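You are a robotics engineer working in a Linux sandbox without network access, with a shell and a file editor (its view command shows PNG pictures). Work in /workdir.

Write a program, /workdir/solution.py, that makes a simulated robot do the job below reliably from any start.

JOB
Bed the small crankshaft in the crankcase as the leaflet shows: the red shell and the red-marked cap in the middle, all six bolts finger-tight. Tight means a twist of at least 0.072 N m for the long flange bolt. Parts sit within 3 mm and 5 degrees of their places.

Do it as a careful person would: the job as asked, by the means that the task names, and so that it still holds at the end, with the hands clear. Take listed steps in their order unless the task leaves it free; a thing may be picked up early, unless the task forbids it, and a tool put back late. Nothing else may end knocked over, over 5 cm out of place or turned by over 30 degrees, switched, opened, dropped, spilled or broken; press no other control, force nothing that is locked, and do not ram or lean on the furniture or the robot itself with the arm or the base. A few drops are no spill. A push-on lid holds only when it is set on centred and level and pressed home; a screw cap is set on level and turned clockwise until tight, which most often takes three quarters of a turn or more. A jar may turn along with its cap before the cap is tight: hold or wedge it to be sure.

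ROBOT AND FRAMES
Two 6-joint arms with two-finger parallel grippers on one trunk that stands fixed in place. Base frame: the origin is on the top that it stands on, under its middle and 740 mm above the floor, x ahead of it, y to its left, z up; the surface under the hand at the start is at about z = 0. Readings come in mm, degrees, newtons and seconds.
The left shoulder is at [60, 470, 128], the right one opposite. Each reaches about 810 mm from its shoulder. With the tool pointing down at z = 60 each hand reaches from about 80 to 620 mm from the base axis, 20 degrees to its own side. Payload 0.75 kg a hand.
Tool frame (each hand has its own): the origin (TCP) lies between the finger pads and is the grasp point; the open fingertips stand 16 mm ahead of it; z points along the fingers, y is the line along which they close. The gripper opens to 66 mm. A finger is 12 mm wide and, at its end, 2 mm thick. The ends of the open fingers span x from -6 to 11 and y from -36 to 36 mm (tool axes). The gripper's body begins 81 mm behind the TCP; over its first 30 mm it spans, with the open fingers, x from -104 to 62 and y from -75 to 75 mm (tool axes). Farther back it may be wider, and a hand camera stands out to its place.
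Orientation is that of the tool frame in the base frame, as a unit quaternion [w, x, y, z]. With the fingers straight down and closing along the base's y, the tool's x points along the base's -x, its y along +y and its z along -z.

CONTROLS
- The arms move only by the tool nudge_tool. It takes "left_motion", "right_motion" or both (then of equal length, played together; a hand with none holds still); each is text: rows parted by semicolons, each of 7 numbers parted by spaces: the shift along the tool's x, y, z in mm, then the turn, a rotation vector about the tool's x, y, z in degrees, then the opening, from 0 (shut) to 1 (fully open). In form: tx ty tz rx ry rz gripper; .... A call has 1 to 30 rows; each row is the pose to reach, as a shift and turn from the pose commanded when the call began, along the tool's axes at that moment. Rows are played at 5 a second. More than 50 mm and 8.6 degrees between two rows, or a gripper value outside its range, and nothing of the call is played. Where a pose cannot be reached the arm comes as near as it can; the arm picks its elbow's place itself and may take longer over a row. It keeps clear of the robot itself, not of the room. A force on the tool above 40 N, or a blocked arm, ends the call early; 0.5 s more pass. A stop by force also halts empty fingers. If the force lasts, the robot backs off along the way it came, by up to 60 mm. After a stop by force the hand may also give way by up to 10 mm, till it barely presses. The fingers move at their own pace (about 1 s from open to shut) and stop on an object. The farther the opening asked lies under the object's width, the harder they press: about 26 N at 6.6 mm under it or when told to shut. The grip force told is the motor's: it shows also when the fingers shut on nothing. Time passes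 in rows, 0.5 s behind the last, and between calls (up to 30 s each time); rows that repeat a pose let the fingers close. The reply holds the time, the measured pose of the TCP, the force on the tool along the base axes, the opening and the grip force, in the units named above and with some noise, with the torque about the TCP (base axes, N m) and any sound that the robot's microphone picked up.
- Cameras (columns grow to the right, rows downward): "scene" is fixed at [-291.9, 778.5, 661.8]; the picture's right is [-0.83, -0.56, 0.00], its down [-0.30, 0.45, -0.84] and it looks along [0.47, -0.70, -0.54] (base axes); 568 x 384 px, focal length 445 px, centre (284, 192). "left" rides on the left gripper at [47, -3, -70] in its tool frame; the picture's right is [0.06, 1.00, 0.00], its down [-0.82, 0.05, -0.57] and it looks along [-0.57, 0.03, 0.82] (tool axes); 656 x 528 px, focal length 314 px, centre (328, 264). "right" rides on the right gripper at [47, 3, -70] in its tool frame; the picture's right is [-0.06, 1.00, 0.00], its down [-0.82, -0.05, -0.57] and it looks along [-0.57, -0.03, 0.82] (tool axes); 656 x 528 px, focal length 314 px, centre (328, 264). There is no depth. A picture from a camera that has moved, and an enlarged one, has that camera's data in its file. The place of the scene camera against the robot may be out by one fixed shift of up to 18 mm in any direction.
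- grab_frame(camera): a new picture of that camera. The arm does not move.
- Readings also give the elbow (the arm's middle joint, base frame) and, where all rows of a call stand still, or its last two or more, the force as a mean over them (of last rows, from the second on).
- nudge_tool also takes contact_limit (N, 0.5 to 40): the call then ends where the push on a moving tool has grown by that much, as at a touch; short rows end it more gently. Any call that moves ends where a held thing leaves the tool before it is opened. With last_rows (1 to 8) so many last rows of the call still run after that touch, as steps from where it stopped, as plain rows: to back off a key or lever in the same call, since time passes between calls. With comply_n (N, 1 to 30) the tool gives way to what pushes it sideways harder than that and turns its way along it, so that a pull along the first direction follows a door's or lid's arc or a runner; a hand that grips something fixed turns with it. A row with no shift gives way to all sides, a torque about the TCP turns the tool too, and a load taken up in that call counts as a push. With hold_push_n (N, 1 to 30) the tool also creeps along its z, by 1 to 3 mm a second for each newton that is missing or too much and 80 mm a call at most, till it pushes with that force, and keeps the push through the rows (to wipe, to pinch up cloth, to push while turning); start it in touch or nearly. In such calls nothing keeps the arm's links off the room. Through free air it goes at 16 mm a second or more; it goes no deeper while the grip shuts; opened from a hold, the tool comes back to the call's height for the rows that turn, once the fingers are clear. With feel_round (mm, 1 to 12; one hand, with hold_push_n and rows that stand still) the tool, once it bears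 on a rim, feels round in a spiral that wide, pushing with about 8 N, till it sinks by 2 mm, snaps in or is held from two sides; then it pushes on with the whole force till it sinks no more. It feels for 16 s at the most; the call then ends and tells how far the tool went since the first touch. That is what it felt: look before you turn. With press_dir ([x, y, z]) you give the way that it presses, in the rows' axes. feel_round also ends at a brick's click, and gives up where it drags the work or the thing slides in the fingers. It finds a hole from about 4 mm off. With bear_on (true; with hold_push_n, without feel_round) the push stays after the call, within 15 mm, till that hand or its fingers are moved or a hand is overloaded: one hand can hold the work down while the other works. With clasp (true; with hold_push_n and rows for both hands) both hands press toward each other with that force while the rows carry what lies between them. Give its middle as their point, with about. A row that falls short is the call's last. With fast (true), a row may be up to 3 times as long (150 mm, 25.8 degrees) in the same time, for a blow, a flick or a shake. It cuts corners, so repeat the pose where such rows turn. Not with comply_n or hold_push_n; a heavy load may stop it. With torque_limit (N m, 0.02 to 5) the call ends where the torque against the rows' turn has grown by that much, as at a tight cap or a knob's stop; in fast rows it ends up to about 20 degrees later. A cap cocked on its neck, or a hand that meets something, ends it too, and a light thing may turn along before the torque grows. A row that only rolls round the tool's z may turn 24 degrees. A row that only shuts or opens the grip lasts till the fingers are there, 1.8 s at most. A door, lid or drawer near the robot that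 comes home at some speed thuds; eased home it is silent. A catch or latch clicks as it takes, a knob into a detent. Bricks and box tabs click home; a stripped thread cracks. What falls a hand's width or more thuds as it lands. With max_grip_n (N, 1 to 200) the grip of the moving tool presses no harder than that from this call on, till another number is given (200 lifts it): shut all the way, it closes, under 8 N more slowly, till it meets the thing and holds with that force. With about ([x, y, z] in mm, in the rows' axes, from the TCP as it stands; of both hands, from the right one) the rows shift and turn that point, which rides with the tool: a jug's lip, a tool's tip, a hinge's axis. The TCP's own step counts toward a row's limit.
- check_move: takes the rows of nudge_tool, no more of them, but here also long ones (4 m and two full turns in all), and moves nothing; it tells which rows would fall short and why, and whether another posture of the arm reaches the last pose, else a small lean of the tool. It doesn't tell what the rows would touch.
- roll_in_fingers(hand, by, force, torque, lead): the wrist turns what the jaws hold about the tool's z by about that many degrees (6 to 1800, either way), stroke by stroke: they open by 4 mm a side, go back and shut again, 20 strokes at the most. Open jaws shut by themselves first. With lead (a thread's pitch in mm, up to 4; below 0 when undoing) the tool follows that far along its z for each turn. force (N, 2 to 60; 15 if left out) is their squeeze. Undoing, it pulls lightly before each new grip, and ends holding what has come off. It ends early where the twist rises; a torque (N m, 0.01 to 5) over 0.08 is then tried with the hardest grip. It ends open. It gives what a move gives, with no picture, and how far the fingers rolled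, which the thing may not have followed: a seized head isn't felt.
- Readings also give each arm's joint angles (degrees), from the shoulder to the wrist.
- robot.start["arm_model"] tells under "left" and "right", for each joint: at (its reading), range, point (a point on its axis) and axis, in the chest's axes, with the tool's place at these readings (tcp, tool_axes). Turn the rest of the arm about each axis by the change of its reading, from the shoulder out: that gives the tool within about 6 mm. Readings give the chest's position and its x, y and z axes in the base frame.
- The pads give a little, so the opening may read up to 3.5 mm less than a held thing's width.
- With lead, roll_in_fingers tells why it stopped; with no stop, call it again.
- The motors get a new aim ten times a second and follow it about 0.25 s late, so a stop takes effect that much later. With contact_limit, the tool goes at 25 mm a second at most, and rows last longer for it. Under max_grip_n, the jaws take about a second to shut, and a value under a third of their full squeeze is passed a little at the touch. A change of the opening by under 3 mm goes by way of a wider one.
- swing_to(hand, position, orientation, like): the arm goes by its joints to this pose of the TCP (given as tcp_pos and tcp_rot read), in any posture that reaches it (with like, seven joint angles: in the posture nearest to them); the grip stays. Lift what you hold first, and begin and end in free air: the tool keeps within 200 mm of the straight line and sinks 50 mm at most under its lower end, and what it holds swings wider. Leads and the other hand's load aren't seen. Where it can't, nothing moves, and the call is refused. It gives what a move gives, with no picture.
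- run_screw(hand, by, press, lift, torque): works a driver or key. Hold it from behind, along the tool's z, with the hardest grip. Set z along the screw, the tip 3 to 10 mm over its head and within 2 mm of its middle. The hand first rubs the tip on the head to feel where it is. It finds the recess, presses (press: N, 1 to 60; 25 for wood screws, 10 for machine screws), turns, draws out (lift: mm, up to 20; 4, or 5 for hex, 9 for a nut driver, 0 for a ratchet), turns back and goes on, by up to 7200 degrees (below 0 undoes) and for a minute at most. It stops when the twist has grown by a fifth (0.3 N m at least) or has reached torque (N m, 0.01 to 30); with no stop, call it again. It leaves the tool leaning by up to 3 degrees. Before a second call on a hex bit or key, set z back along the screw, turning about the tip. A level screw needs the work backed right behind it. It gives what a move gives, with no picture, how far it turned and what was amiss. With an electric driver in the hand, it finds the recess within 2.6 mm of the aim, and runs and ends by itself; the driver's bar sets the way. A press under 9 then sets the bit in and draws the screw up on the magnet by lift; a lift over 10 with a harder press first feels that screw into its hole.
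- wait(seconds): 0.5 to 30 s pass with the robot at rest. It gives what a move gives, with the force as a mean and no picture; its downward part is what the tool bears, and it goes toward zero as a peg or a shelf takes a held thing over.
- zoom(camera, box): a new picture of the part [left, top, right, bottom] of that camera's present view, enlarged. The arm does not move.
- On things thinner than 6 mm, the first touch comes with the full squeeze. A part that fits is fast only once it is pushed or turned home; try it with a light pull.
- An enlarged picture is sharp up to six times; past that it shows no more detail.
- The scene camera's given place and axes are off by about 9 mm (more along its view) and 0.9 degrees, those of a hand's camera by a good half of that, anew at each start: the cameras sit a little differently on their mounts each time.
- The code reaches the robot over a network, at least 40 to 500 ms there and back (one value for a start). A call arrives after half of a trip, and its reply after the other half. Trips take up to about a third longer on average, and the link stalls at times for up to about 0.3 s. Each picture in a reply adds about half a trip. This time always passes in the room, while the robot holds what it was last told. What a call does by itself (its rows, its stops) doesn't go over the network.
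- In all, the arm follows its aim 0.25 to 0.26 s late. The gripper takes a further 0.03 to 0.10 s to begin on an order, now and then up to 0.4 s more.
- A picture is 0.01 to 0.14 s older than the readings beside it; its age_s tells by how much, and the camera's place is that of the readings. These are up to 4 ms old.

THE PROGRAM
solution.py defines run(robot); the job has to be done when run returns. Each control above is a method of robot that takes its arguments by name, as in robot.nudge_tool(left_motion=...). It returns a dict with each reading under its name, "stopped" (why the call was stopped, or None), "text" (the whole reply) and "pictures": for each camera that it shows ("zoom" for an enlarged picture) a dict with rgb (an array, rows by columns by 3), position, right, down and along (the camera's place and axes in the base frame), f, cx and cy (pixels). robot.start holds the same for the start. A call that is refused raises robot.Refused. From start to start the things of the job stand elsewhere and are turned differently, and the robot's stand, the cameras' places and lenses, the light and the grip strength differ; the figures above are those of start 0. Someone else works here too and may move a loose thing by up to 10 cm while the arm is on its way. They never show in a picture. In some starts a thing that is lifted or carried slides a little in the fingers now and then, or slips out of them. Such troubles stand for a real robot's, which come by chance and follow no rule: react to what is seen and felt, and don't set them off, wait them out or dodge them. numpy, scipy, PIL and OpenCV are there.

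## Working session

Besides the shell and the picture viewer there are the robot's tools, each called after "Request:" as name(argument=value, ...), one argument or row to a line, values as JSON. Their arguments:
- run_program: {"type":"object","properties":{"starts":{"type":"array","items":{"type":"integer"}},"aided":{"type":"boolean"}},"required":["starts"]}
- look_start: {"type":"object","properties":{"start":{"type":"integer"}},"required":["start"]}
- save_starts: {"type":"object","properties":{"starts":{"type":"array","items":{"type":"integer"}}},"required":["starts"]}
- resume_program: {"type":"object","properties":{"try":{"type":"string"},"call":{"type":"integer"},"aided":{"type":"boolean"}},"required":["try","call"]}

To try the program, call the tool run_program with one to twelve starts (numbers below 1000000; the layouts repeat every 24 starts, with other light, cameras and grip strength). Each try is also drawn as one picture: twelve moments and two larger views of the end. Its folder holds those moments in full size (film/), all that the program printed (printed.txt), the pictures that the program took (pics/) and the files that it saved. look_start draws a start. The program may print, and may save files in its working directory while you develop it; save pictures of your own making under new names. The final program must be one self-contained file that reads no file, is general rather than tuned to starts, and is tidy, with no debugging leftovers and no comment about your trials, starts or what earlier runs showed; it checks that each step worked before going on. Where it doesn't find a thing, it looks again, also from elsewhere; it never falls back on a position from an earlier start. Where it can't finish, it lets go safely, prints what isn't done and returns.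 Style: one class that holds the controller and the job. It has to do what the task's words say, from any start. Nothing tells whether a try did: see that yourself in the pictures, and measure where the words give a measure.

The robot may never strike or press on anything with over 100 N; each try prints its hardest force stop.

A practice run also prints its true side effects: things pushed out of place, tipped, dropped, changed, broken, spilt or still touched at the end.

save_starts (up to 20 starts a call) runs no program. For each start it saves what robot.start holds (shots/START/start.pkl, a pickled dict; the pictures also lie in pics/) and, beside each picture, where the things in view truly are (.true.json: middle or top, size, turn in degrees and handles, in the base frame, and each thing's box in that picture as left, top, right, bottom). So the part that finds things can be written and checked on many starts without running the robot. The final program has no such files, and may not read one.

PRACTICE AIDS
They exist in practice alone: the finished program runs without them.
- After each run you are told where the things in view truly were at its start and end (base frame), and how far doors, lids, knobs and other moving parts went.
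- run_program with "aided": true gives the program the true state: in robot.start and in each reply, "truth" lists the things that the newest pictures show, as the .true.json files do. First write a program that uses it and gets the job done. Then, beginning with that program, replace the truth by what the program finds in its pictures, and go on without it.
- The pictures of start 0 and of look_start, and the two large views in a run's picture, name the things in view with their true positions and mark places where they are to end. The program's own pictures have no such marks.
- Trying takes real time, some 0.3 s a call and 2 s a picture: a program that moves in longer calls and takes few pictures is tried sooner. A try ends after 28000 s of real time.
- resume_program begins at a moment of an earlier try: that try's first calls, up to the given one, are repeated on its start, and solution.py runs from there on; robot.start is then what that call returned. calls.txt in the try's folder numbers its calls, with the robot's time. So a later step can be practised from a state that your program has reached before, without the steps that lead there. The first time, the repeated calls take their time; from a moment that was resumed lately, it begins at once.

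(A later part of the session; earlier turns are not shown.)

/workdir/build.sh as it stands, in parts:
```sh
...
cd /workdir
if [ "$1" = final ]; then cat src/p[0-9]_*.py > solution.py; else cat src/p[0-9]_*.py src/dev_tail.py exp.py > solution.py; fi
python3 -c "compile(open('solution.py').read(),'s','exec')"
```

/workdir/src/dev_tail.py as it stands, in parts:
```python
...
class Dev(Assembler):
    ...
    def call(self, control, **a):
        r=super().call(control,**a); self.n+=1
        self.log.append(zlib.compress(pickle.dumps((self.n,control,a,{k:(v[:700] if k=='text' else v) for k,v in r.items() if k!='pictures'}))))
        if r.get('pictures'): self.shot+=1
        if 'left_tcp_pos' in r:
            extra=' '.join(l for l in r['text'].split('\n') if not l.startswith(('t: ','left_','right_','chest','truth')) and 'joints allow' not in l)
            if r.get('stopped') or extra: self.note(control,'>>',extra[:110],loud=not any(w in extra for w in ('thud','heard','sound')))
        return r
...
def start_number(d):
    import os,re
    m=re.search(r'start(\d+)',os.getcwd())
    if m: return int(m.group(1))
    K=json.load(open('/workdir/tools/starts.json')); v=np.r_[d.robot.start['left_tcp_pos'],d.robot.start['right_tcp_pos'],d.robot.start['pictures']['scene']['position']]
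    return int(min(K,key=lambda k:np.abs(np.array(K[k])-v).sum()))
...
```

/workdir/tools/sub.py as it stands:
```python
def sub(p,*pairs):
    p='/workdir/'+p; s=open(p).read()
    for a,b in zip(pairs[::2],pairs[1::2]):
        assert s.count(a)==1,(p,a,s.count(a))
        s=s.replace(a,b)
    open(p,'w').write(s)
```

Request:
run_program(
  starts=[1,2,5,6,13,15,17,3,42,16],
  aided=true,
)

```text
start 1: the program ran to its end; ended at 3236 s after 1982 calls; force stops 7, the hardest at 67 N; side effects: none; picture: runs/038_start1/film.png
truly, at the start (base frame, mm): small crankshaft middle [233.0, 312.0, 42.0], turned -103.0 degrees; copper bearing shell middle [75.0, 246.0, 21.0], turned -121.0 degrees; narrow main cap middle [159.0, -199.0, 14.0], turned -110.0 degrees; red bearing shell middle [21.0, 157.0, 21.0], turned -121.0 degrees; wide main cap middle [268.0, -183.0, 14.0], turned -59.0 degrees; copper bearing shell middle [48.0, 202.0, 21.0], turned -121.0 degrees; narrow main cap middle [229.0, -263.0, 14.0], turned -63.0 degrees; long flange bolt middle [-5.0, -180.0, 29.0], turned -74.0 degrees; long flange bolt middle [39.0, -167.0, 29.0], turned -74.0 degrees; long flange bolt middle [7.0, -224.0, 29.0], turned -74.0 degrees; long flange bolt middle [51.0, -211.0, 29.0], turned -74.0 degrees; long flange bolt middle [19.0, -268.0, 29.0], turned -74.0 degrees; long flange bolt middle [64.0, -256.0, 29.0], turned -74.0 degrees; crankshaft holder middle [231.0, 303.0, 19.0], turned -103.0 degrees; grey bench bin middle [590.0, 450.0, 38.0], turned -94.0 degrees; leaflet middle [469.0, -54.0, 133.0], turned -91.0 degrees
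truly, at the end (base frame, mm): small crankshaft middle [241.0, 326.0, 42.0], turned -100.0 degrees; copper bearing shell middle [75.0, 246.0, 21.0], turned -121.0 degrees; narrow main cap middle [293.0, -449.0, 36.0], turned -1.0 degrees; red bearing shell middle [21.0, 157.0, 21.0], turned -121.0 degrees; wide main cap middle [268.0, -183.0, 14.0], turned -59.0 degrees; copper bearing shell middle [48.0, 202.0, 21.0], turned -121.0 degrees; narrow main cap middle [229.0, -263.0, 14.0], turned -63.0 degrees; long flange bolt middle [3.0, -170.0, 29.0], turned -67.0 degrees; long flange bolt middle [45.0, -152.0, 29.0], turned -68.0 degrees; long flange bolt middle [20.0, -212.0, 29.0], turned -68.0 degrees; long flange bolt middle [63.0, -195.0, 29.0], turned -67.0 degrees; long flange bolt middle [37.0, -255.0, 29.0], turned -68.0 degrees; long flange bolt middle [81.0, -237.0, 29.0], turned -57.0 degrees; crankshaft holder middle [239.0, 312.0, 19.0], turned -100.0 degrees; shell holder middle [48.0, 202.0, 12.0], turned -121.0 degrees; long bolt holder middle [41.0, -204.0, 15.0], turned -67.0 degrees
 stops so far: 7, the hardest at 67 N
1945 t3170 wait >> stops so far: 7, the hardest at 67 N
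1946 t3170 FOUND narrow cap [288.2 -461.4 29.5] up [0.0 -0.2 -1.0]
1947 t3173 nudge_tool >> stops so far: 7, the hardest at 67 N
1948 t3174 wait >> stops so far: 7, the hardest at 67 N
1952 t3178 nudge_tool >> stops so far: 7, the hardest at 67 N
1953 t3181 nudge_tool >> stops so far: 7, the hardest at 67 N
1954 t3182 wait >> stops so far: 7, the hardest at 67 N
1956 t3184 nudge_tool >> stops so far: 7, the hardest at 67 N
1957 t3186 nudge_tool >> stops so far: 7, the hardest at 67 N
1958 t3187 nudge_tool >> stops so far: 7, the hardest at 67 N
1959 t3188 nudge_tool >> stops so far: 7, the hardest at 67 N
1960 t3190 nudge_tool >> stops so far: 7, the hardest at 67 N
1961 t3191 nudge_tool >> stops so far: 7, the hardest at 67 N
1962 t3192 nudge_tool >> stops so far: 7, the hardest at 67 N
1963 t3194 nudge_tool >> stops so far: 7, the hardest at 67 N
1964 t3195 nudge_tool >> stops so far: 7, the hardest at 67 N
1965 t3197 nudge_tool >> stops so far: 7, the hardest at 67 N
1966 t3198 nudge_tool >> stops so far: 7, the hardest at 67 N
1967 t3201 nudge_tool >> stops so far: 7, the hardest at 67 N
1968 t3203 nudge_tool >> stops so far: 7, the hardest at 67 N
1969 t3210 nudge_tool >> stops so far: 7, the hardest at 67 N
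1970 t3213 nudge_tool >> stops so far: 7, the hardest at 67 N
1971 t3215 nudge_tool >> stops so far: 7, the hardest at 67 N
1972 t3217 nudge_tool >> stops so far: 7, the hardest at 67 N
1973 t3218 nudge_tool >> stops so far: 7, the hardest at 67 N
1974 t3220 nudge_tool >> stops so far: 7, the hardest at 67 N
1975 t3221 nudge_tool >> stops so far: 7, the hardest at 67 N
1976 t3222 nudge_tool >> stops so far: 7, the hardest at 67 N
1977 t3224 nudge_tool >> stops so far: 7, the hardest at 67 N
1978 t3226 nudge_tool >> stops so far: 7, the hardest at 67 N
1979 t3228 nudge_tool >> stops so far: 7, the hardest at 67 N
1980 t3230 nudge_tool >> stops so far: 7, the hardest at 67 N
1981 t3232 nudge_tool >> stops so far: 7, the hardest at 67 N
1982 t3236 wait >> stops so far: 7, the hardest at 67 N
Traceback (most recent call last): | try: experiment(d) | n(x=55),2:turn(x=-50),5:turn(x=50,y=35)}[s],{1:35,2:40,5:110}[s],s==5) | d.mark('scattered'); d.recover(part); d.mark('recovered'); return part | art['kind']} that slipped from the fingers could not be set up again") | : a narrow cap that slipped from the fingers could not be set up again
real 2183 cpu 382 MB 258

start 2: the program ran to its end; ended at 1168 s after 510 calls; force stops 0; side effects: none; picture: runs/038_start2/film.png
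truly, at the start (base frame, mm): small crankshaft middle [237.0, 268.0, 42.0], turned -117.0 degrees; copper bearing shell middle [80.0, 209.0, 21.0], turned -119.0 degrees; narrow main cap middle [167.0, -288.0, 14.0], turned -65.0 degrees; red bearing shell middle [30.0, 118.0, 21.0], turned -119.0 degrees; wide main cap middle [200.0, -190.0, 14.0], turned -75.0 degrees; copper bearing shell middle [55.0, 164.0, 21.0], turned -119.0 degrees; narrow main cap middle [255.0, -372.0, 14.0], turned -51.0 degrees; leaflet middle [398.0, -81.0, 133.0], turned -82.0 degrees; crankshaft holder middle [233.0, 260.0, 19.0], turned -117.0 degrees; long bolt holder middle [52.0, -265.0, 15.0], turned -76.0 degrees; grey bench bin middle [590.0, 450.0, 38.0], turned -94.0 degrees
truly, at the end (base frame, mm): small crankshaft middle [237.0, 268.0, 42.0], turned -117.0 degrees; copper bearing shell middle [80.0, 209.0, 21.0], turned -119.0 degrees; narrow main cap middle [167.0, -288.0, 14.0], turned -65.0 degrees; red bearing shell middle [30.0, 118.0, 21.0], turned -119.0 degrees; wide main cap middle [291.0, -459.0, 14.0], turned 0.0 degrees; copper bearing shell middle [55.0, 164.0, 21.0], turned -119.0 degrees; narrow main cap middle [255.0, -372.0, 14.0], turned -51.0 degrees; long flange bolt middle [63.0, -215.0, 29.0], turned -76.0 degrees; long flange bolt middle [75.0, -260.0, 29.0], turned -76.0 degrees; long flange bolt middle [86.0, -304.0, 29.0], turned -76.0 degrees; crankshaft holder middle [233.0, 260.0, 19.0], turned -117.0 degrees; long bolt holder middle [52.0, -265.0, 15.0], turned -76.0 degrees; shell holder middle [55.0, 164.0, 12.0], turned -119.0 degrees; leaflet middle [398.0, -81.0, 133.0], turned -82.0 degrees; grey bench bin middle [590.0, 450.0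, 38.0], turned -94.0 degrees
start 2
118 t288 FOUND wide cap [207.1 -194.1 9.0] up [-0.0 1.0 0.0]
165 t392 FOUND wide cap [143.3 -229.0 8.1] up [-0.0 1.0 -0.0]
215 t512 FOUND wide cap [291.1 -459.6 10.2] up [0.0 1.0 -0.1]
270 t636 FOUND wide cap [291.7 -460.8 34.0] up [1.0 0.0 -0.0]
313 t729 FOUND wide cap [288.1 -458.1 35.0] up [1.0 -0.0 -0.0]
510 t1167 FOUND wide cap [293.3 -461.2 -1.6] up [-0.0 -0.0 1.0]
real 862 cpu 119 MB 259

start 5: the program ran to its end; ended at 830 s after 427 calls; force stops 0; side effects: none; picture: runs/038_start5/film.png
truly, at the start (base frame, mm): small crankshaft middle [277.0, 236.0, 42.0], turned -88.0 degrees; copper bearing shell middle [20.0, 250.0, 21.0], turned -84.0 degrees; narrow main cap middle [294.0, -289.0, 14.0], turned -81.0 degrees; red bearing shell middle [32.0, 146.0, 21.0], turned -84.0 degrees; wide main cap middle [298.0, -160.0, 14.0], turned -68.0 degrees; copper bearing shell middle [26.0, 198.0, 21.0], turned -84.0 degrees; narrow main cap middle [250.0, -364.0, 14.0], turned -79.0 degrees; long flange bolt middle [16.0, -206.0, 29.0], turned -115.0 degrees; long flange bolt middle [58.0, -226.0, 29.0], turned -115.0 degrees; long flange bolt middle [-3.0, -248.0, 29.0], turned -115.0 degrees; long flange bolt middle [38.0, -268.0, 29.0], turned -115.0 degrees; long flange bolt middle [-23.0, -289.0, 29.0], turned -115.0 degrees; long flange bolt middle [18.0, -309.0, 29.0], turned -115.0 degrees; leaflet middle [463.0, -107.0, 133.0], turned -91.0 degrees; crankshaft holder middle [277.0, 227.0, 19.0], turned -88.0 degrees; grey bench bin middle [590.0, 450.0, 38.0], turned -94.0 degrees
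truly, at the end (base frame, mm): small crankshaft middle [277.0, 236.0, 42.0], turned -88.0 degrees; copper bearing shell middle [20.0, 250.0, 21.0], turned -84.0 degrees; narrow main cap middle [294.0, -289.0, 14.0], turned -81.0 degrees; red bearing shell middle [32.0, 146.0, 21.0], turned -84.0 degrees; wide main cap middle [298.0, -160.0, 14.0], turned -68.0 degrees; copper bearing shell middle [26.0, 198.0, 21.0], turned -84.0 degrees; narrow main cap middle [299.0, -457.0, 14.0], turned -179.0 degrees; long flange bolt middle [16.0, -206.0, 29.0], turned -115.0 degrees; long flange bolt middle [58.0, -226.0, 29.0], turned -115.0 degrees; long flange bolt middle [-3.0, -248.0, 29.0], turned -115.0 degrees; long flange bolt middle [38.0, -268.0, 29.0], turned -115.0 degrees; long flange bolt middle [-23.0, -289.0, 29.0], turned -115.0 degrees; long flange bolt middle [18.0, -309.0, 29.0], turned -115.0 degrees; crankshaft holder middle [277.0, 227.0, 19.0], turned -88.0 degrees; shell holder middle [26.0, 198.0, 12.0], turned -84.0 degrees; long bolt holder middle [17.0, -258.0, 15.0], turned -115.0 degrees
start 5
163 t333 FOUND narrow cap [191.7 -231.9 9.2] up [0.0 1.0 -0.0]
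224 t451 FOUND narrow cap [291.2 -460.9 11.1] up [-0.1 1.0 -0.1]
299 t584 FOUND narrow cap [289.4 -455.0 35.9] up [1.0 0.0 -0.0]
358 t696 FOUND narrow cap [287.2 -461.7 36.1] up [1.0 -0.0 0.0]
427 t829 FOUND narrow cap [290.6 -460.2 -0.7] up [0.0 0.0 1.0]
real 608 cpu 72 MB 259

start 6: the program ran to its end; ended at 829 s after 463 calls; force stops 0; side effects: none; picture: runs/038_start6/film.png
truly, at the start (base frame, mm): small crankshaft middle [195.0, 285.0, 42.0], turned -78.0 degrees; copper bearing shell middle [19.0, 243.0, 21.0], turned -61.0 degrees; narrow main cap middle [184.0, -198.0, 14.0], turned -62.0 degrees; red bearing shell middle [70.0, 153.0, 21.0], turned -61.0 degrees; wide main cap middle [272.0, -191.0, 14.0], turned -93.0 degrees; copper bearing shell middle [44.0, 198.0, 21.0], turned -61.0 degrees; narrow main cap middle [204.0, -271.0, 14.0], turned -110.0 degrees; long flange bolt middle [36.0, -202.0, 29.0], turned -111.0 degrees; long flange bolt middle [19.0, -245.0, 29.0], turned -111.0 degrees; long flange bolt middle [62.0, -262.0, 29.0], turned -111.0 degrees; long flange bolt middle [2.0, -288.0, 29.0], turned -111.0 degrees; long flange bolt middle [45.0, -305.0, 29.0], turned -111.0 degrees; crankshaft holder middle [197.0, 275.0, 19.0], turned -78.0 degrees; leaflet middle [477.0, -72.0, 133.0], turned -76.0 degrees; long bolt holder middle [41.0, -254.0, 15.0], turned -111.0 degrees; grey bench bin middle [590.0, 450.0, 38.0], turned -94.0 degrees
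truly, at the end (base frame, mm): small crankshaft middle [195.0, 285.0, 42.0], turned -78.0 degrees; copper bearing shell middle [19.0, 243.0, 21.0], turned -61.0 degrees; narrow main cap middle [184.0, -198.0, 14.0], turned -62.0 degrees; red bearing shell middle [70.0, 153.0, 21.0], turned -61.0 degrees; wide main cap middle [272.0, -191.0, 14.0], turned -93.0 degrees; copper bearing shell middle [44.0, 198.0, 21.0], turned -61.0 degrees; narrow main cap middle [204.0, -271.0, 14.0], turned -110.0 degrees; long flange bolt middle [35.0, -201.0, 29.0], turned -111.0 degrees; long flange bolt middle [78.0, -217.0, 29.0], turned -123.0 degrees; long flange bolt middle [2.0, -288.0, 29.0], turned -111.0 degrees; long flange bolt middle [45.0, -304.0, 29.0], turned -111.0 degrees; long bolt holder middle [40.0, -253.0, 15.0], turned -111.0 degrees; crankshaft holder middle [197.0, 275.0, 19.0], turned -78.0 degrees; grey bench bin middle [590.0, 450.0, 38.0], turned -94.0 degrees; leaflet middle [477.0, -72.0, 133.0], turned -76.0 degrees; shell holder middle [44.0, 198.0, 12.0], turned -61.0 degrees
start 6
122 t246 FOUND bolt [142.3 -198.8 10.1] up [1.0 -0.0 0.1]
217 t409 FOUND bolt [288.4 -461.1 9.5] up [1.0 0.0 0.1]
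270 t495 FOUND bolt [287.0 -461.3 8.2] up [1.0 0.0 0.1]
314 t570  hole [1.4 -0.5 0.0]
358 t654 nudge_tool >> right hand out of reach, approached as far as the arm can: row 10 (row 10: joint 1, 6 at its end (1 is at the 
urn(x=25) if s==6 else turn(y=-30),50,1) | d.mark('scattered'); d.recover(part); d.mark('recovered'); return part | self.hunt(part) | UND',t['kind'],f(t['place'][:3,3]),'up',f(t['place'][2,:3]),loud=True) | f"a {part['kind']} that slipped from the fingers was not found again") | RuntimeError: a bolt that slipped from the fingers was not found again
real 630 cpu 90 MB 258

start 13: the program ran to its end; ended at 710 s after 379 calls; force stops 0; side effects: none; picture: runs/038_start13/film.png
truly, at the start (base frame, mm): small crankshaft middle [241.0, 391.0, 42.0], turned -117.0 degrees; copper bearing shell middle [16.0, 281.0, 21.0], turned -99.0 degrees; narrow main cap middle [305.0, -130.0, 14.0], turned -49.0 degrees; red bearing shell middle [-1.0, 178.0, 21.0], turned -99.0 degrees; wide main cap middle [187.0, -70.0, 14.0], turned -86.0 degrees; copper bearing shell middle [8.0, 229.0, 21.0], turned -99.0 degrees; narrow main cap middle [131.0, -247.0, 14.0], turned -74.0 degrees; long flange bolt middle [69.0, -89.0, 29.0], turned -92.0 degrees; long flange bolt middle [115.0, -91.0, 29.0], turned -92.0 degrees; long flange bolt middle [67.0, -135.0, 29.0], turned -92.0 degrees; long flange bolt middle [113.0, -137.0, 29.0], turned -92.0 degrees; long flange bolt middle [65.0, -181.0, 29.0], turned -92.0 degrees; long flange bolt middle [111.0, -183.0, 29.0], turned -92.0 degrees; leaflet middle [464.0, -31.0, 133.0], turned -92.0 degrees; crankshaft holder middle [237.0, 382.0, 19.0], turned -117.0 degrees; long bolt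 holder middle [90.0, -136.0, 15.0], turned -92.0 degrees
truly, at the end (base frame, mm): small crankshaft middle [241.0, 391.0, 42.0], turned -117.0 degrees; copper bearing shell middle [16.0, 281.0, 21.0], turned -99.0 degrees; narrow main cap middle [305.0, -130.0, 14.0], turned -49.0 degrees; red bearing shell middle [-1.0, 178.0, 21.0], turned -99.0 degrees; wide main cap middle [187.0, -70.0, 14.0], turned -86.0 degrees; copper bearing shell middle [8.0, 229.0, 21.0], turned -99.0 degrees; narrow main cap middle [131.0, -247.0, 14.0], turned -74.0 degrees; long flange bolt middle [69.0, -89.0, 29.0], turned -93.0 degrees; long flange bolt middle [115.0, -91.0, 29.0], turned -127.0 degrees; long flange bolt middle [67.0, -135.0, 29.0], turned -93.0 degrees; long flange bolt middle [113.0, -137.0, 29.0], turned -93.0 degrees; long flange bolt middle [65.0, -181.0, 29.0], turned -93.0 degrees; long flange bolt middle [111.0, -183.0, 29.0], turned -93.0 degrees; crankshaft holder middle [237.0, 382.0, 19.0], turned -117.0 degrees; shell holder middle [8.0, 229.0, 12.0], turned -99.0 degrees; blue bench bin middle [590.0, -830.0, 38.0], turned -87.0 degrees
start 13
124 t253 FOUND bolt [162.8 -142.0 8.7] up [1.0 0.0 0.1]
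168 t345 FOUND bolt [287.0 -431.5 8.5] up [1.0 0.0 0.1]
urn(x=25) if s==6 else turn(y=-30),50,1) | d.mark('scattered'); d.recover(part); d.mark('recovered'); return part | self.hunt(part) | UND',t['kind'],f(t['place'][:3,3]),'up',f(t['place'][2,:3]),loud=True) | f"a {part['kind']} that slipped from the fingers was not found again") | RuntimeError: a bolt that slipped from the fingers was not found again
real 582 cpu 82 MB 259

start 15: the program ran to its end; ended at 365 s after 178 calls; force stops 0; side effects: none; picture: runs/038_start15/film.png
truly, at the start (base frame, mm): small crankshaft middle [216.0, 273.0, 42.0], turned -65.0 degrees; copper bearing shell middle [-7.0, 232.0, 21.0], turned -88.0 degrees; narrow main cap middle [217.0, -284.0, 14.0], turned -111.0 degrees; red bearing shell middle [-4.0, 128.0, 21.0], turned -88.0 degrees; wide main cap middle [249.0, -213.0, 14.0], turned -60.0 degrees; copper bearing shell middle [-5.0, 180.0, 21.0], turned -88.0 degrees; narrow main cap middle [308.0, -323.0, 14.0], turned -114.0 degrees; grey bench bin middle [590.0, 450.0, 38.0], turned -94.0 degrees; long bolt holder middle [118.0, -243.0, 15.0], turned -91.0 degrees; crankshaft holder middle [220.0, 264.0, 19.0], turned -65.0 degrees
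truly, at the end (base frame, mm): small crankshaft middle [216.0, 273.0, 42.0], turned -65.0 degrees; copper bearing shell middle [-6.0, 231.0, 21.0], turned -88.0 degrees; narrow main cap middle [217.0, -284.0, 14.0], turned -111.0 degrees; red bearing shell middle [-3.0, 127.0, 21.0], turned -88.0 degrees; wide main cap middle [249.0, -213.0, 14.0], turned -60.0 degrees; copper bearing shell middle [-4.0, 180.0, 22.0], turned -88.0 degrees; narrow main cap middle [308.0, -323.0, 14.0], turned -114.0 degrees; long flange bolt middle [96.0, -197.0, 29.0], turned -91.0 degrees; long flange bolt middle [142.0, -197.0, 29.0], turned -91.0 degrees; long flange bolt middle [95.0, -243.0, 29.0], turned -91.0 degrees; long flange bolt middle [141.0, -243.0, 29.0], turned -91.0 degrees; long flange bolt middle [94.0, -289.0, 29.0], turned -91.0 degrees; long flange bolt middle [140.0, -289.0, 29.0], turned -91.0 degrees; shell holder middle [-4.0, 179.0, 12.0], turned -88.0 degrees; long bolt holder middle [118.0, -243.0, 15.0], turned -91.0 degrees; crankshaft holder middle [220.0, 264.0, 19.0], turned -65.0 degrees
start 15
127 t264 FOUND copper shell [75.1 180.2 17.5] up [-0.1 -0.0 1.0]
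178 t365 FOUND copper shell [-2.8 178.0 32.4] up [-0.0 0.0 1.0]
real 332 cpu 45 MB 259

start 17: the program ran to its end; ended at 208 s after 102 calls; force stops 0; side effects: ck shell2 is still touched; picture: runs/038_start17/film.png
truly, at the start (base frame, mm): small crankshaft middle [218.0, 215.0, 42.0], turned -127.0 degrees; copper bearing shell middle [51.0, 254.0, 21.0], turned -104.0 degrees; narrow main cap middle [303.0, -302.0, 14.0], turned -84.0 degrees; red bearing shell middle [26.0, 153.0, 21.0], turned -104.0 degrees; wide main cap middle [289.0, -188.0, 14.0], turned -129.0 degrees; copper bearing shell middle [39.0, 204.0, 21.0], turned -104.0 degrees; narrow main cap middle [201.0, -228.0, 14.0], turned -68.0 degrees; long flange bolt middle [0.0, -172.0, 29.0], turned -87.0 degrees; long flange bolt middle [46.0, -170.0, 29.0], turned -87.0 degrees; long flange bolt middle [2.0, -218.0, 29.0], turned -87.0 degrees; long flange bolt middle [48.0, -215.0, 29.0], turned -87.0 degrees; long flange bolt middle [5.0, -264.0, 29.0], turned -87.0 degrees; long flange bolt middle [51.0, -261.0, 29.0], turned -87.0 degrees; grey bench bin middle [590.0, 450.0, 38.0], turned -94.0 degrees; crankshaft holder middle [212.0, 207.0, 19.0], turned -127.0 degrees
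truly, at the end (base frame, mm): small crankshaft middle [218.0, 215.0, 42.0], turned -127.0 degrees; copper bearing shell middle [51.0, 255.0, 21.0], turned -104.0 degrees; narrow main cap middle [303.0, -302.0, 14.0], turned -84.0 degrees; red bearing shell middle [26.0, 154.0, 21.0], turned -104.0 degrees; wide main cap middle [289.0, -188.0, 14.0], turned -129.0 degrees; copper bearing shell middle [37.0, 204.0, 64.0], turned -104.0 degrees; narrow main cap middle [201.0, -228.0, 14.0], turned -68.0 degrees; long flange bolt middle [0.0, -172.0, 29.0], turned -87.0 degrees; long flange bolt middle [46.0, -170.0, 29.0], turned -87.0 degrees; long flange bolt middle [2.0, -218.0, 29.0], turned -87.0 degrees; long flange bolt middle [48.0, -215.0, 29.0], turned -87.0 degrees; long flange bolt middle [5.0, -264.0, 29.0], turned -87.0 degrees; long flange bolt middle [51.0, -261.0, 29.0], turned -87.0 degrees; shell holder middle [39.0, 205.0, 12.0], turned -104.0 degrees; crankshaft holder middle [212.0, 207.0, 19.0], turned -127.0 degrees; long bolt holder middle [25.0, -217.0, 15.0], turned -87.0 degrees
start 17
Traceback (most recent call last): | try: experiment(d) | pper shell',turn(y=10) if s==15 else turn(x=55),15 if s==15 else 30,1) | t(Z*b))) for b in (0,90)) and np.linalg.norm((q-SHOULDER[h])[:2])>200) | StopIteration
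real 221 cpu 34 MB 259

start 3: the program ran to its end; ended at 1450 s after 721 calls; force stops 0; side effects: none; picture: runs/038_start3/film.png
truly, at the start (base frame, mm): small crankshaft middle [231.0, 415.0, 42.0], turned -65.0 degrees; copper bearing shell middle [39.0, 258.0, 21.0], turned -95.0 degrees; narrow main cap middle [207.0, -182.0, 14.0], turned -77.0 degrees; red bearing shell middle [29.0, 155.0, 21.0], turned -95.0 degrees; wide main cap middle [257.0, -88.0, 14.0], turned -109.0 degrees; copper bearing shell middle [34.0, 206.0, 21.0], turned -95.0 degrees; narrow main cap middle [202.0, -272.0, 14.0], turned -62.0 degrees; long flange bolt middle [61.0, -240.0, 29.0], turned -102.0 degrees; leaflet middle [460.0, 7.0, 133.0], turned -103.0 degrees; crankshaft holder middle [235.0, 406.0, 19.0], turned -65.0 degrees; long bolt holder middle [48.0, -190.0, 15.0], turned -102.0 degrees; shell holder middle [34.0, 206.0, 12.0], turned -95.0 degrees
truly, at the end (base frame, mm): small crankshaft middle [231.0, 415.0, 42.0], turned -65.0 degrees; copper bearing shell middle [39.0, 258.0, 21.0], turned -95.0 degrees; narrow main cap middle [160.0, 14.0, 86.0], turned -90.0 degrees; red bearing shell middle [29.0, 155.0, 21.0], turned -95.0 degrees; wide main cap middle [160.0, 80.0, 86.0], turned -90.0 degrees; copper bearing shell middle [34.0, 206.0, 21.0], turned -95.0 degrees; narrow main cap middle [160.0, 146.0, 86.0], turned -90.0 degrees; long flange bolt middle [114.0, 146.0, 93.0], turned -90.0 degrees; long flange bolt middle [187.0, 146.0, 93.0], turned -90.0 degrees; crankshaft holder middle [235.0, 406.0, 19.0], turned -65.0 degrees; blue bench bin middle [590.0, -830.0, 38.0], turned -87.0 degrees; grey bench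 bin middle [590.0, 550.0, 38.0], turned -94.0 degrees; shell holder middle [34.0, 206.0, 12.0], turned -95.0 degrees
start 3
521 t1033  held bolt 0.65 [-0.8 -0.0 -0.8 0.0 10.1 -0.0]
530 t1050  hole [-1.5 -0.0 0.0]
552 t1090 INSPECT bolt [-26.5 66.0 36.0] 0.79 None
569 t1125 nudge_tool >> left hand out of reach, approached as far as the arm can: row 9 (row 9: the arm would meet the robot's body; s
super().install(*a) | rankcase and self.sits(hand, part) and same_place(part["slot"], seat): | self.recover(part) | self.hunt(part) | UND',t['kind'],f(t['place'][:3,3]),'up',f(t['place'][2,:3]),loud=True) | f"a {part['kind']} that slipped from the fingers was not found again") | RuntimeError: a bolt that slipped from the fingers was not found again
real 983 cpu 90 MB 259

start 42: the program ran to its end; ended at 514 s after 281 calls; force stops 0; side effects: none; picture: runs/038_start42/film.png
truly, at the start (base frame, mm): small crankshaft middle [201.0, 326.0, 42.0], turned -105.0 degrees; copper bearing shell middle [-8.0, 265.0, 21.0], turned -84.0 degrees; narrow main cap middle [322.0, -266.0, 14.0], turned -119.0 degrees; red bearing shell middle [3.0, 161.0, 21.0], turned -84.0 degrees; wide main cap middle [181.0, -228.0, 14.0], turned -107.0 degrees; copper bearing shell middle [-2.0, 213.0, 21.0], turned -84.0 degrees; narrow main cap middle [115.0, -356.0, 14.0], turned -97.0 degrees; long flange bolt middle [13.0, -197.0, 29.0], turned -59.0 degrees; long flange bolt middle [52.0, -173.0, 29.0], turned -59.0 degrees; long flange bolt middle [36.0, -236.0, 29.0], turned -59.0 degrees; long flange bolt middle [76.0, -213.0, 29.0], turned -59.0 degrees; long flange bolt middle [60.0, -276.0, 29.0], turned -59.0 degrees; long flange bolt middle [99.0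, -252.0, 29.0], turned -59.0 degrees; crankshaft holder middle [199.0, 317.0, 19.0], turned -105.0 degrees; grey bench bin middle [590.0, 450.0, 38.0], turned -94.0 degrees
truly, at the end (base frame, mm): small crankshaft middle [201.0, 326.0, 42.0], turned -105.0 degrees; copper bearing shell middle [-8.0, 265.0, 21.0], turned -84.0 degrees; narrow main cap middle [160.0, 46.0, 86.0], turned -90.0 degrees; red bearing shell middle [3.0, 161.0, 21.0], turned -84.0 degrees; wide main cap middle [160.0, -20.0, 86.0], turned -90.0 degrees; copper bearing shell middle [-2.0, 213.0, 21.0], turned -84.0 degrees; narrow main cap middle [160.0, -86.0, 86.0], turned -90.0 degrees; long flange bolt middle [13.0, -197.0, 29.0], turned -59.0 degrees; long flange bolt middle [52.0, -173.0, 29.0], turned -59.0 degrees; long flange bolt middle [36.0, -236.0, 29.0], turned -59.0 degrees; long flange bolt middle [76.0, -213.0, 29.0], turned -59.0 degrees; long flange bolt middle [60.0, -276.0, 29.0], turned -59.0 degrees; long flange bolt middle [99.0, -252.0, 29.0], turned -59.0 degrees; crankshaft holder middle [199.0, 317.0, 19.0], turned -105.0 degrees; leaflet middle [405.0, 85.0, 133.0], turned -99.0 degrees; long bolt holder middle [56.0, -225.0, 15.0], turned -59.0 degrees
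start 42
104 t232 DRAG True
104 t232 taken narrow cap False 65.8
109 t241  standing narrow cap 0.13 [-13.3 -10.4 0.2 -0.0 -0.0 6.9] at [182.7 -351.3 -0.1]
111 t243 taken narrow cap False 65.8
real 440 cpu 45 MB 259

start 16: the program ran to its end; ended at 1919 s after 1277 calls; force stops 11, the hardest at 62 N; side effects: none; picture: runs/038_start16/film.png
truly, at the start (base frame, mm): small crankshaft middle [60.0, -247.0, 42.0], turned 100.0 degrees; copper bearing shell middle [168.0, -287.0, 21.0], turned 59.0 degrees; narrow main cap middle [-26.0, 273.0, 14.0], turned 68.0 degrees; red bearing shell middle [222.0, -197.0, 21.0], turned 59.0 degrees; wide main cap middle [80.0, 193.0, 14.0], turned 104.0 degrees; copper bearing shell middle [195.0, -242.0, 21.0], turned 59.0 degrees; narrow main cap middle [166.0, 270.0, 14.0], turned 82.0 degrees; long flange bolt middle [289.0, 148.0, 29.0], turned 57.0 degrees; long flange bolt middle [314.0, 187.0, 29.0], turned 57.0 degrees; long flange bolt middle [275.0, 212.0, 29.0], turned 57.0 degrees; long flange bolt middle [339.0, 225.0, 29.0], turned 57.0 degrees; long flange bolt middle [300.0, 250.0, 29.0], turned 57.0 degrees; long bolt holder middle [294.0, 199.0, 15.0], turned 57.0 degrees; shell holder middle [195.0, -242.0, 12.0], turned 59.0 degrees; crankshaft holder middle [58.0, -237.0, 19.0], turned 100.0 degrees
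truly, at the end (base frame, mm): small crankshaft middle [60.0, -247.0, 42.0], turned 100.0 degrees; copper bearing shell middle [225.0, -160.0, 21.0], turned 54.0 degrees; narrow main cap middle [-26.0, 273.0, 14.0], turned 68.0 degrees; red bearing shell middle [140.0, 22.0, 63.0], turned 90.0 degrees; wide main cap middle [80.0, 193.0, 14.0], turned 104.0 degrees; copper bearing shell middle [140.0, 87.0, 63.0], turned 90.0 degrees; narrow main cap middle [166.0, 270.0, 14.0], turned 82.0 degrees; long flange bolt middle [289.0, 148.0, 29.0], turned 57.0 degrees; long flange bolt middle [250.0, 173.0, 29.0], turned 57.0 degrees; long flange bolt middle [314.0, 187.0, 29.0], turned 57.0 degrees; long flange bolt middle [300.0, 250.0, 29.0], turned 57.0 degrees; shell holder middle [197.0, -199.0, 12.0], turned 55.0 degrees; crankshaft holder middle [58.0, -237.0, 19.0], turned 100.0 degrees; long bolt holder middle [294.0, 199.0, 15.0], turned 57.0 degrees; leaflet middle [-192.0, 36.0, 133.0], turned 89.0 degrees
1862 nudge_tool >> stops so far: 11, the hardest at 62 N
1244 t1864 nudge_tool >> stops so far: 11, the hardest at 62 N
1245 t1865 nudge_tool >> stops so far: 11, the hardest at 62 N
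1246 t1866 nudge_tool >> stops so far: 11, the hardest at 62 N
1247 t1867 nudge_tool >> stops so far: 11, the hardest at 62 N
1248 t1868 nudge_tool >> stops so far: 11, the hardest at 62 N
1249 t1870 nudge_tool >> stops so far: 11, the hardest at 62 N
1250 t1871 nudge_tool >> stops so far: 11, the hardest at 62 N
1251 t1872 nudge_tool >> stops so far: 11, the hardest at 62 N
1252 t1873 nudge_tool >> stops so far: 11, the hardest at 62 N
1253 t1874 nudge_tool >> stops so far: 11, the hardest at 62 N
1254 t1876 nudge_tool >> stops so far: 11, the hardest at 62 N
1255 t1877 nudge_tool >> stops so far: 11, the hardest at 62 N
1256 t1878 nudge_tool >> stops so far: 11, the hardest at 62 N
1257 t1879 nudge_tool >> stops so far: 11, the hardest at 62 N
1258 t1880 nudge_tool >> stops so far: 11, the hardest at 62 N
1259 t1882 nudge_tool >> stops so far: 11, the hardest at 62 N
1260 t1883 nudge_tool >> stops so far: 11, the hardest at 62 N
1261 t1884 nudge_tool >> stops so far: 11, the hardest at 62 N
1262 t1887 nudge_tool >> stops so far: 11, the hardest at 62 N
1263 t1890 nudge_tool >> stops so far: 11, the hardest at 62 N
1264 t1896 nudge_tool >> stops so far: 11, the hardest at 62 N
1265 t1898 nudge_tool >> stops so far: 11, the hardest at 62 N
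1266 t1900 wait >> stops so far: 11, the hardest at 62 N
1268 t1902 nudge_tool >> stops so far: 11, the hardest at 62 N
1269 t1904 nudge_tool >> stops so far: 11, the hardest at 62 N
1270 t1905 nudge_tool >> stops so far: 11, the hardest at 62 N
1271 t1906 nudge_tool >> stops so far: 11, the hardest at 62 N
1272 t1908 nudge_tool >> stops so far: 11, the hardest at 62 N
1273 t1910 nudge_tool >> stops so far: 11, the hardest at 62 N
1274 t1911 nudge_tool >> stops so far: 11, the hardest at 62 N
1275 t1914 nudge_tool >> stops so far: 11, the hardest at 62 N
1276 t1915 nudge_tool >> stops so far: 11, the hardest at 62 N
1277 t1919 wait >> stops so far: 11, the hardest at 62 N
t): | try: experiment(d) | d.fit_shells(); d.fit_crankshaft() | self.install("copper shell" if y else "red shell", shift(y=y)) | self.mark('install '+a[0]); return super().install(*a) | self.recover(part) | art['kind']} that slipped from the fingers could not be set up again") | a copper shell that slipped from the fingers could not be set up again
real 1221 cpu 105 MB 258
```

```bash
cd /workdir && python3 - <<'E'
import sys; sys.path.insert(0,'/workdir/tools')
from sub import sub
sub('src/dev_tail.py',"if not l.startswith(('t: ','left_','right_','chest','truth')) and 'joints allow' not in l)","if not l.startswith(('t: ','left_','right_','chest','truth')) and 'joints allow' not in l and 'stops so far' not in l)")
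E
grep -v ">> stops so far" runs/038_start16/notes.txt | sed 's/stops so far.*//' | grep -v "settle True" | awk '$1>150' | cut -c1-170 | head -70
```

```text
161 t285   settle False 8 [-0.7 -0.3 -1.9 -0.3 0.1 -0.0] z 87.72
161 t285  let go at [17.7 -0.3 1.6] gap 0.0 F [1.4, 4.6, 6.3]
167 t293  case [-0.2 -0.2 0.5 -0.0 -0.0 0.0]
167 t293 INSPECT red shell [0.0 0.0 0.0] 0.8 [0.2 -0.0 -0.1 0.0 -0.3 0.0]
167 t293 MARK install copper shell
167 t293 TAKE right copper shell [170.0 -284.7 30.3]
172 t302  standing shell holder 0.99 [-0.9 0.4 -0.6 0.0 0.0 -0.1] at [197.0 -240.7 -0.3]
176 t306  standing copper shell 0.71 [-0.7 0.6 0.0 0.0 0.0 -2.3] at [170.8 -286.3 29.9]
195 t336  let go at [-29.1 306.9 -61.5] gap 13.7 F [1.1, -0.1, 1.1]
199 t343  grasp False 66.0
199 t343 taken copper shell False 66.0
199 t343 TAKE right copper shell [170.8 -286.3 29.9]
203 t348  standing shell holder 0.83 [-2.0 2.4 0.1 -0.0 0.0 -2.5] at [197.5 -243.7 -0.1]
207 t352  standing copper shell 0.17 [3.5 -3.1 -0.0 -0.0 0.0 1.8] at [167.8 -282.8 30.0]
207 t352 taken copper shell False 66.0
207 t352 TAKE right copper shell [169.1 -287.3 30.0]
211 t357  standing shell holder 0.83 [-0.1 0.2 -0.2 -0.0 0.0 -0.0] at [197.5 -244.0 -0.2]
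215 t361  standing copper shell 0.17 [1.0 -3.2 0.0 -0.0 0.0 -0.3] at [170.0 -284.3 29.9]
215 t361 taken copper shell False 66.0
215 t361 TAKE right copper shell [169.1 -287.5 29.9]
219 t366  standing shell holder 0.82 [-0.0 -0.3 -0.1 -0.0 0.0 0.0] at [197.7 -243.8 -0.2]
223 t370  standing copper shell 0.19 [0.9 -3.2 0.0 -0.0 0.0 1.9] at [170.3 -284.1 29.9]
223 t370 taken copper shell False 66.0
223 t370 TAKE right copper shell [169.2 -287.3 29.9]
227 t375  standing shell holder 0.82 [0.3 -0.0 -0.2 -0.0 0.0 -0.0] at [197.5 -243.6 -0.3]
231 t378  standing copper shell 0.19 [3.0 -3.5 -0.0 -0.0 -0.0 -2.2] at [168.5 -282.6 29.8]
231 t378 taken copper shell False 66.0
231 t378 MARK hunt
235 t385  guesses [([92, -262, 0], '[0.0 -0.0 -1.0]'), ([182, -269, 11], '[0.0 1.0 0.0]'), ([166, -303, 3], '[0.0 0.0 -1.0]')]
241 t394  examined 0.45 [91.6 -259.6 -17.4] up [0.0 0.0 -1.0]
247 t403  examined 0.51 [182.1 -269.6 13.0] up [-0.0 1.0 0.0]
253 t411  examined 0.75 [162.8 -295.3 -31.5] up [-0.3 -0.0 -0.9]
253 t411 FOUND copper shell [162.8 -295.3 -31.5] up [-0.3 -0.0 -0.9]
256 t414  standing shell holder 0.92 [0.7 0.4 0.7 -0.0 0.0 0.0] at [196.6 -243.5 0.6]
259 t420  regrasps 4 spot [290.0 -460.0 0.0]
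261 t420 TRANSFER right lean 10 to [290.0 -460.0 0.0] up [0.0 -0.0 -1.0]
269 t434 nudge_tool >> right hand out of reach, approached as far as the arm can: row 2 (row 2: the arm would meet the robot's body; 
269 t434   settle False 1 [-10.9 -22.8 -45.9 -5.5 2.6 0.2] z -8.26
270 t436  let go at [-28.8 293.3 -49.4] gap 0.0 F [-0.5, 0.0, 0.1]
274 t443  grasp False 66.0
274 t443 MARK hunt
278 t449  guesses [([210, -229, 22], '[-0.0 -0.0 1.0]'), ([83, -219, 2], '[-0.0 -0.0 -1.0]'), ([91, -261, 2], '[0.0 -0.0 -1.0]')]
284 t459  examined 0.59 [207.2 -230.4 30.4] up [-0.0 -0.0 1.0]
290 t466  examined 0.55 [87.3 -236.5 -9.0] up [0.4 0.0 -0.9]
296 t474  examined 0.0 [94.8 -267.9 9.8] up [0.5 -0.2 -0.8]
299 t478  guesses [([212, -229, 22], '[-0.0 -0.0 1.0]'), ([26, -205, 3], '[0.0 -0.0 -1.0]'), ([98, -303, 2], '[-0.0 -0.0 -1.0]')]
305 t490  examined 0.69 [207.1 -229.9 31.5] up [-0.0 0.0 1.0]
305 t490 FOUND copper shell [207.1 -229.9 31.5] up [-0.0 0.0 1.0]
308 t493  standing shell holder 0.99 [-1.5 -17.7 -0.1 -0.0 0.0 0.1] at [207.6 -229.5 0.2]
311 t498  regrasps 20 spot [290.0 -460.0 0.0]
313 t498 TRANSFER right lean 0 to [235.9 -185.9 30.1] up [0.0 0.0 1.0]
353 t554  grasp True 17.0
358 t562  standing shell holder 0.58 [-0.9 -0.0 0.1 0.0 0.0 -0.2] at [208.4 -230.0 0.2]
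361 t569  let go at [-87.9 201.0 -54.5] gap 17.0 F [-1.3, -1.9, 0.3]
366 t579 MARK hunt
370 t585  guesses [([236, -187, 30], '[0.0 0.0 1.0]'), ([181, -285, 3], '[-0.0 -0.0 -1.0]')]
376 t595  examined 0.64 [236.6 -186.1 34.2] up [0.1 -0.0 1.0]
382 t603  examined 0.51 [176.4 -282.1 -40.6] up [-0.3 -0.1 -0.9]
382 t603 FOUND copper shell [236.6 -186.1 34.2] up [0.1 -0.0 1.0]
382 t603 TAKE right copper shell [236.6 -186.1 34.2]
386 t609  standing shell holder 0.61 [-1.0 0.1 0.4 -0.0 0.0 -0.4] at [208.4 -230.2 0.5]
390 t613  standing copper shell 0.73 [-0.6 -0.7 0.0 0.0 0.0 -2.4] at [237.9 -186.5 30.2]
402 t632  grasp True 16.9
402 t632 taken copper shell True 16.9
407 t642  held copper shell 0.88 [1.0 0.0 0.3 0.0 -4.2 0.0]
407 t642  case [-0.1 -0.9 0.9 -0.0 0.0 0.1]
421 t661  let go at [-0.3 -66.9 -18.1] gap 17.8 F [-1.1, -10.3, 0.0]
427 t669  case [-0.1 -1.0 0.7 0.1 0.0 0.0]
427 t669 INSPECT copper shell [0.0 -66.0 0.0] 1.0 [0.2 0.0 -0.1 0.0 11.7 0.0]
427 t669 LEVEL copper shell 11.7
```

```bash
cd /workdir && grep -v ">> stops so far" runs/038_start1/notes.txt | sed 's/stops so far.*//' | grep -v "settle True" | awk '$1>95' | cut -c1-170 | head -90
```

```text
100 t200  grasp True 17.2
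100 t200 taken narrow cap True 17.2
112 t241 MARK scattered
112 t241  let go at [-0.3 -181.3 50.8] gap 0.0 F [0.6, 0.9, 1.5]
116 t247 MARK hunt
120 t254  guesses [([89, -16, 31], '[-0.0 0.0 -1.0]'), ([89, -98, 32], '[0.0 0.0 -1.0]'), ([56, -226, 11], '[-0.0 1.0 -0.0]')]
126 t266  examined 0.33 [87.5 -19.6 38.6] up [-0.1 -0.0 -1.0]
132 t274  examined 0.31 [95.2 -94.7 17.0] up [0.1 0.0 -1.0]
138 t282  examined 0.38 [59.9 -232.4 20.0] up [-0.0 1.0 0.0]
141 t287  guesses [([129, -176, 39], '[1.0 0.0 0.0]'), ([158, -200, 39], '[1.0 0.0 -0.0]'), ([459, -275, 30], '[0.0 0.0 -1.0]')]
147 t298  examined 0.48 [132.0 -178.6 8.4] up [1.0 -0.0 0.0]
153 t306  examined 0.38 [161.6 -202.3 -16.1] up [1.0 -0.0 -0.0]
159 t317  examined 0.1 [431.1 -274.0 80.4] up [0.3 -0.2 -0.9]
162 t323  guesses [([139, -170, 10], '[-0.0 1.0 -0.0]'), ([29, -163, 39], '[1.0 0.0 0.0]'), ([67, -250, 12], '[0.0 1.0 0.0]')]
168 t335  examined 0.61 [140.2 -170.3 9.5] up [-0.0 1.0 -0.0]
174 t342  examined 0.57 [35.0 -168.9 -7.3] up [1.0 0.0 0.0]
180 t351  examined 0.4 [69.6 -248.4 14.0] up [-0.1 1.0 -0.0]
180 t351 FOUND narrow cap [140.2 -170.3 9.5] up [-0.0 1.0 -0.0]
183 t357  regrasps 4 spot [290.0 -460.0 0.0]
185 t357 TRANSFER right lean 2 to [290.0 -460.0 8.5] up [0.0 1.0 0.0]
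228 t415   settle False 30 [-0.9 -1.3 -0.5 -0.3 0.2 -0.0] z 22.29
231 t421  grasp True 28.0
249 t451  let go at [121.8 -466.2 -64.7] gap 28.0 F [-2.2, 1.0, 7.3]
254 t462 MARK hunt
258 t471  guesses [([294, -459, 8], '[-0.0 1.0 -0.0]')]
264 t481  examined 0.49 [294.1 -458.3 15.5] up [-0.0 1.0 -0.2]
267 t485  guesses [([294, -459, 8], '[-0.0 1.0 -0.0]')]
273 t495  examined 0.49 [293.7 -459.0 14.6] up [0.0 1.0 -0.2]
276 t500  guesses [([291, -462, 8], '[-0.0 1.0 0.0]'), ([30, -270, 39], '[1.0 0.0 0.0]'), ([57, -261, 12], '[0.0 1.0 0.0]')]
282 t513  examined 0.54 [294.4 -460.8 8.6] up [0.1 1.0 -0.1]
288 t522  examined 0.29 [39.6 -268.2 11.8] up [1.0 0.3 0.1]
294 t530  examined 0.43 [54.4 -263.2 15.3] up [-0.1 1.0 -0.1]
297 t536  guesses [([196, -125, 32], '[0.0 0.0 -1.0]'), ([378, -175, 11], '[-0.0 1.0 0.0]')]
303 t546  examined 0.35 [199.0 -123.3 17.3] up [0.1 -0.1 -1.0]
309 t556  examined 0.21 [383.7 -184.8 21.8] up [0.5 0.9 -0.1]
312 t561  guesses [([28, -163, 39], '[1.0 0.0 -0.0]'), ([194, -105, 12], '[0.0 1.0 0.0]'), ([114, -104, 11], '[-0.0 1.0 0.0]')]
318 t573  examined 0.49 [34.6 -168.3 -16.6] up [1.0 -0.1 -0.2]
324 t583  examined 0.31 [190.4 -103.0 20.6] up [-0.2 1.0 0.1]
330 t590  examined 0.43 [111.4 -102.5 30.9] up [-0.4 0.9 0.1]
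333 t595  guesses [([-7, -200, 39], '[1.0 0.0 -0.0]')]
339 t606  examined 0.39 [1.7 -198.7 4.5] up [1.0 0.3 0.0]
343 t614  guesses [([36, 180, 11], '[-0.0 1.0 0.0]'), ([136, 65, 11], '[-0.0 1.0 -0.0]'), ([117, 64, 11], '[-0.0 1.0 -0.0]')]
349 t625  examined 0.39 [36.6 183.1 0.5] up [0.2 1.0 0.0]
355 t633  examined 0.33 [128.1 65.1 -2.7] up [0.1 1.0 0.1]
361 t641  examined 0.31 [123.7 65.4 -5.7] up [0.1 1.0 0.1]
364 t646  guesses [([436, 180, 11], '[0.0 1.0 0.0]'), ([225, 302, 11], '[0.0 1.0 -0.0]'), ([219, 273, 11], '[0.0 1.0 -0.0]')]
370 t657  examined 0.28 [416.1 179.6 47.8] up [-0.7 0.7 -0.2]
376 t667  examined 0.36 [226.7 306.6 4.5] up [-0.0 1.0 -0.0]
382 t675  examined 0.34 [219.4 271.9 3.4] up [0.1 1.0 -0.2]
385 t681  guesses [([159, 46, 72], '[-0.0 -0.0 1.0]'), ([-116, 372, 11], '[0.0 1.0 -0.0]'), ([-7, 168, 39], '[1.0 -0.0 0.0]')]
391 t694  examined 0.29 [153.1 47.2 68.6] up [-0.4 0.1 0.9]
397 t706  examined 0.26 [-117.2 379.1 1.2] up [-0.2 1.0 0.1]
403 t714  examined 0.28 [-20.4 171.6 72.4] up [0.9 -0.3 0.1]
406 t719  guesses [([57, 250, 39], '[1.0 -0.0 0.0]'), ([53, 243, 31], '[-0.0 -0.0 -1.0]')]
412 t731  examined 0.41 [72.4 246.5 -28.9] up [1.0 0.2 0.1]
418 t739  examined 0.32 [54.3 242.7 10.9] up [0.1 -0.2 -1.0]
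421 t744  guesses [([218, 361, 31], '[-0.0 -0.0 -1.0]'), ([231, 332, 11], '[-0.0 1.0 -0.0]'), ([222, 294, 12], '[0.0 1.0 -0.0]')]
427 t755  examined 0.37 [217.8 360.1 18.7] up [0.4 -0.1 -0.9]
433 t763  examined 0.39 [231.0 325.6 0.5] up [-0.2 1.0 -0.0]
439 t772  examined 0.33 [223.2 291.6 5.3] up [0.3 1.0 0.0]
439 t772 FOUND narrow cap [294.4 -460.8 8.6] up [0.1 1.0 -0.1]
442 t777  regrasps 6 spot [290.0 -460.0 0.0]
444 t777 TRANSFER right lean 44 to [290.0 -460.0 36.0] up [1.0 0.0 0.0]
509 t862   settle False 30 [0.3 3.4 -2.7 -0.5 0.1 1.1] z 19.9
512 t868  grasp True 27.7
523 t893  let go at [141.6 -435.5 -5.6] gap 27.7 F [-8.9, 0.2, 15.1]
528 t905 MARK hunt
532 t912  guesses [([283, -464, 36], '[1.0 -0.0 0.0]'), ([267, -452, 39], '[1.0 0.0 -0.0]')]
539 t924  examined 0.65 [281.2 -464.6 37.6] up [1.0 -0.0 0.0]
545 t931  examined 0.19 [260.6 -457.8 43.9] up [0.9 -0.2 0.4]
545 t931 FOUND narrow cap [281.2 -464.6 37.6] up [1.0 -0.0 0.0]
548 t936  regrasps 1 spot [290.0 -460.0 0.0]
550 t936 TRANSFER right lean 0 to [290.0 -460.0 36.0] up [1.0 0.0 0.0]
577 t973  grasp True 17.1
583 t988  let go at [131.1 -452.7 -10.9] gap 17.2 F [-2.9, 0.9, 9.4]
588 t1000 MARK hunt
592 t1008  guesses [([285, -458, 39], '[1.0 -0.0 -0.0]')]
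599 t1019  examined 0.51 [284.9 -458.0 37.6] up [1.0 -0.0 -0.0]
602 t1023  guesses [([286, -458, 36], '[1.0 -0.0 -0.0]')]
608 t1033  examined 0.6 [285.1 -458.9 37.0] up [1.0 -0.0 -0.0]
608 t1033 FOUND narrow cap [285.1 -458.9 37.0] up [1.0 -0.0 -0.0]
611 t1037  regrasps 4 spot [290.0 -460.0 0.0]
613 t1037 TRANSFER right lean 45 to [290.0 -460.0 0.0] up [0.0 0.0 1.0]
649 t1085   settle False 30 [0.0 1.1 1.2 0.3 0.4 -0.5] z 86.89
667 t1110  grasp True 17.3
686 t1145  let go at [133.1 -464.1 -58.6] gap 17.3 F [-2.9, -2.8, 8.5]
691 t1156 MARK hunt
695 t1165  guesses [([289, -461, 27], '[-0.0 -0.0 -1.0]')]
701 t1175  examined 0.59 [288.4 -462.0 29.1] up [-0.0 -0.2 -1.0]
704 t1179  guesses [([289, -461, 28], '[-0.0 -0.0 -1.0]')]
```

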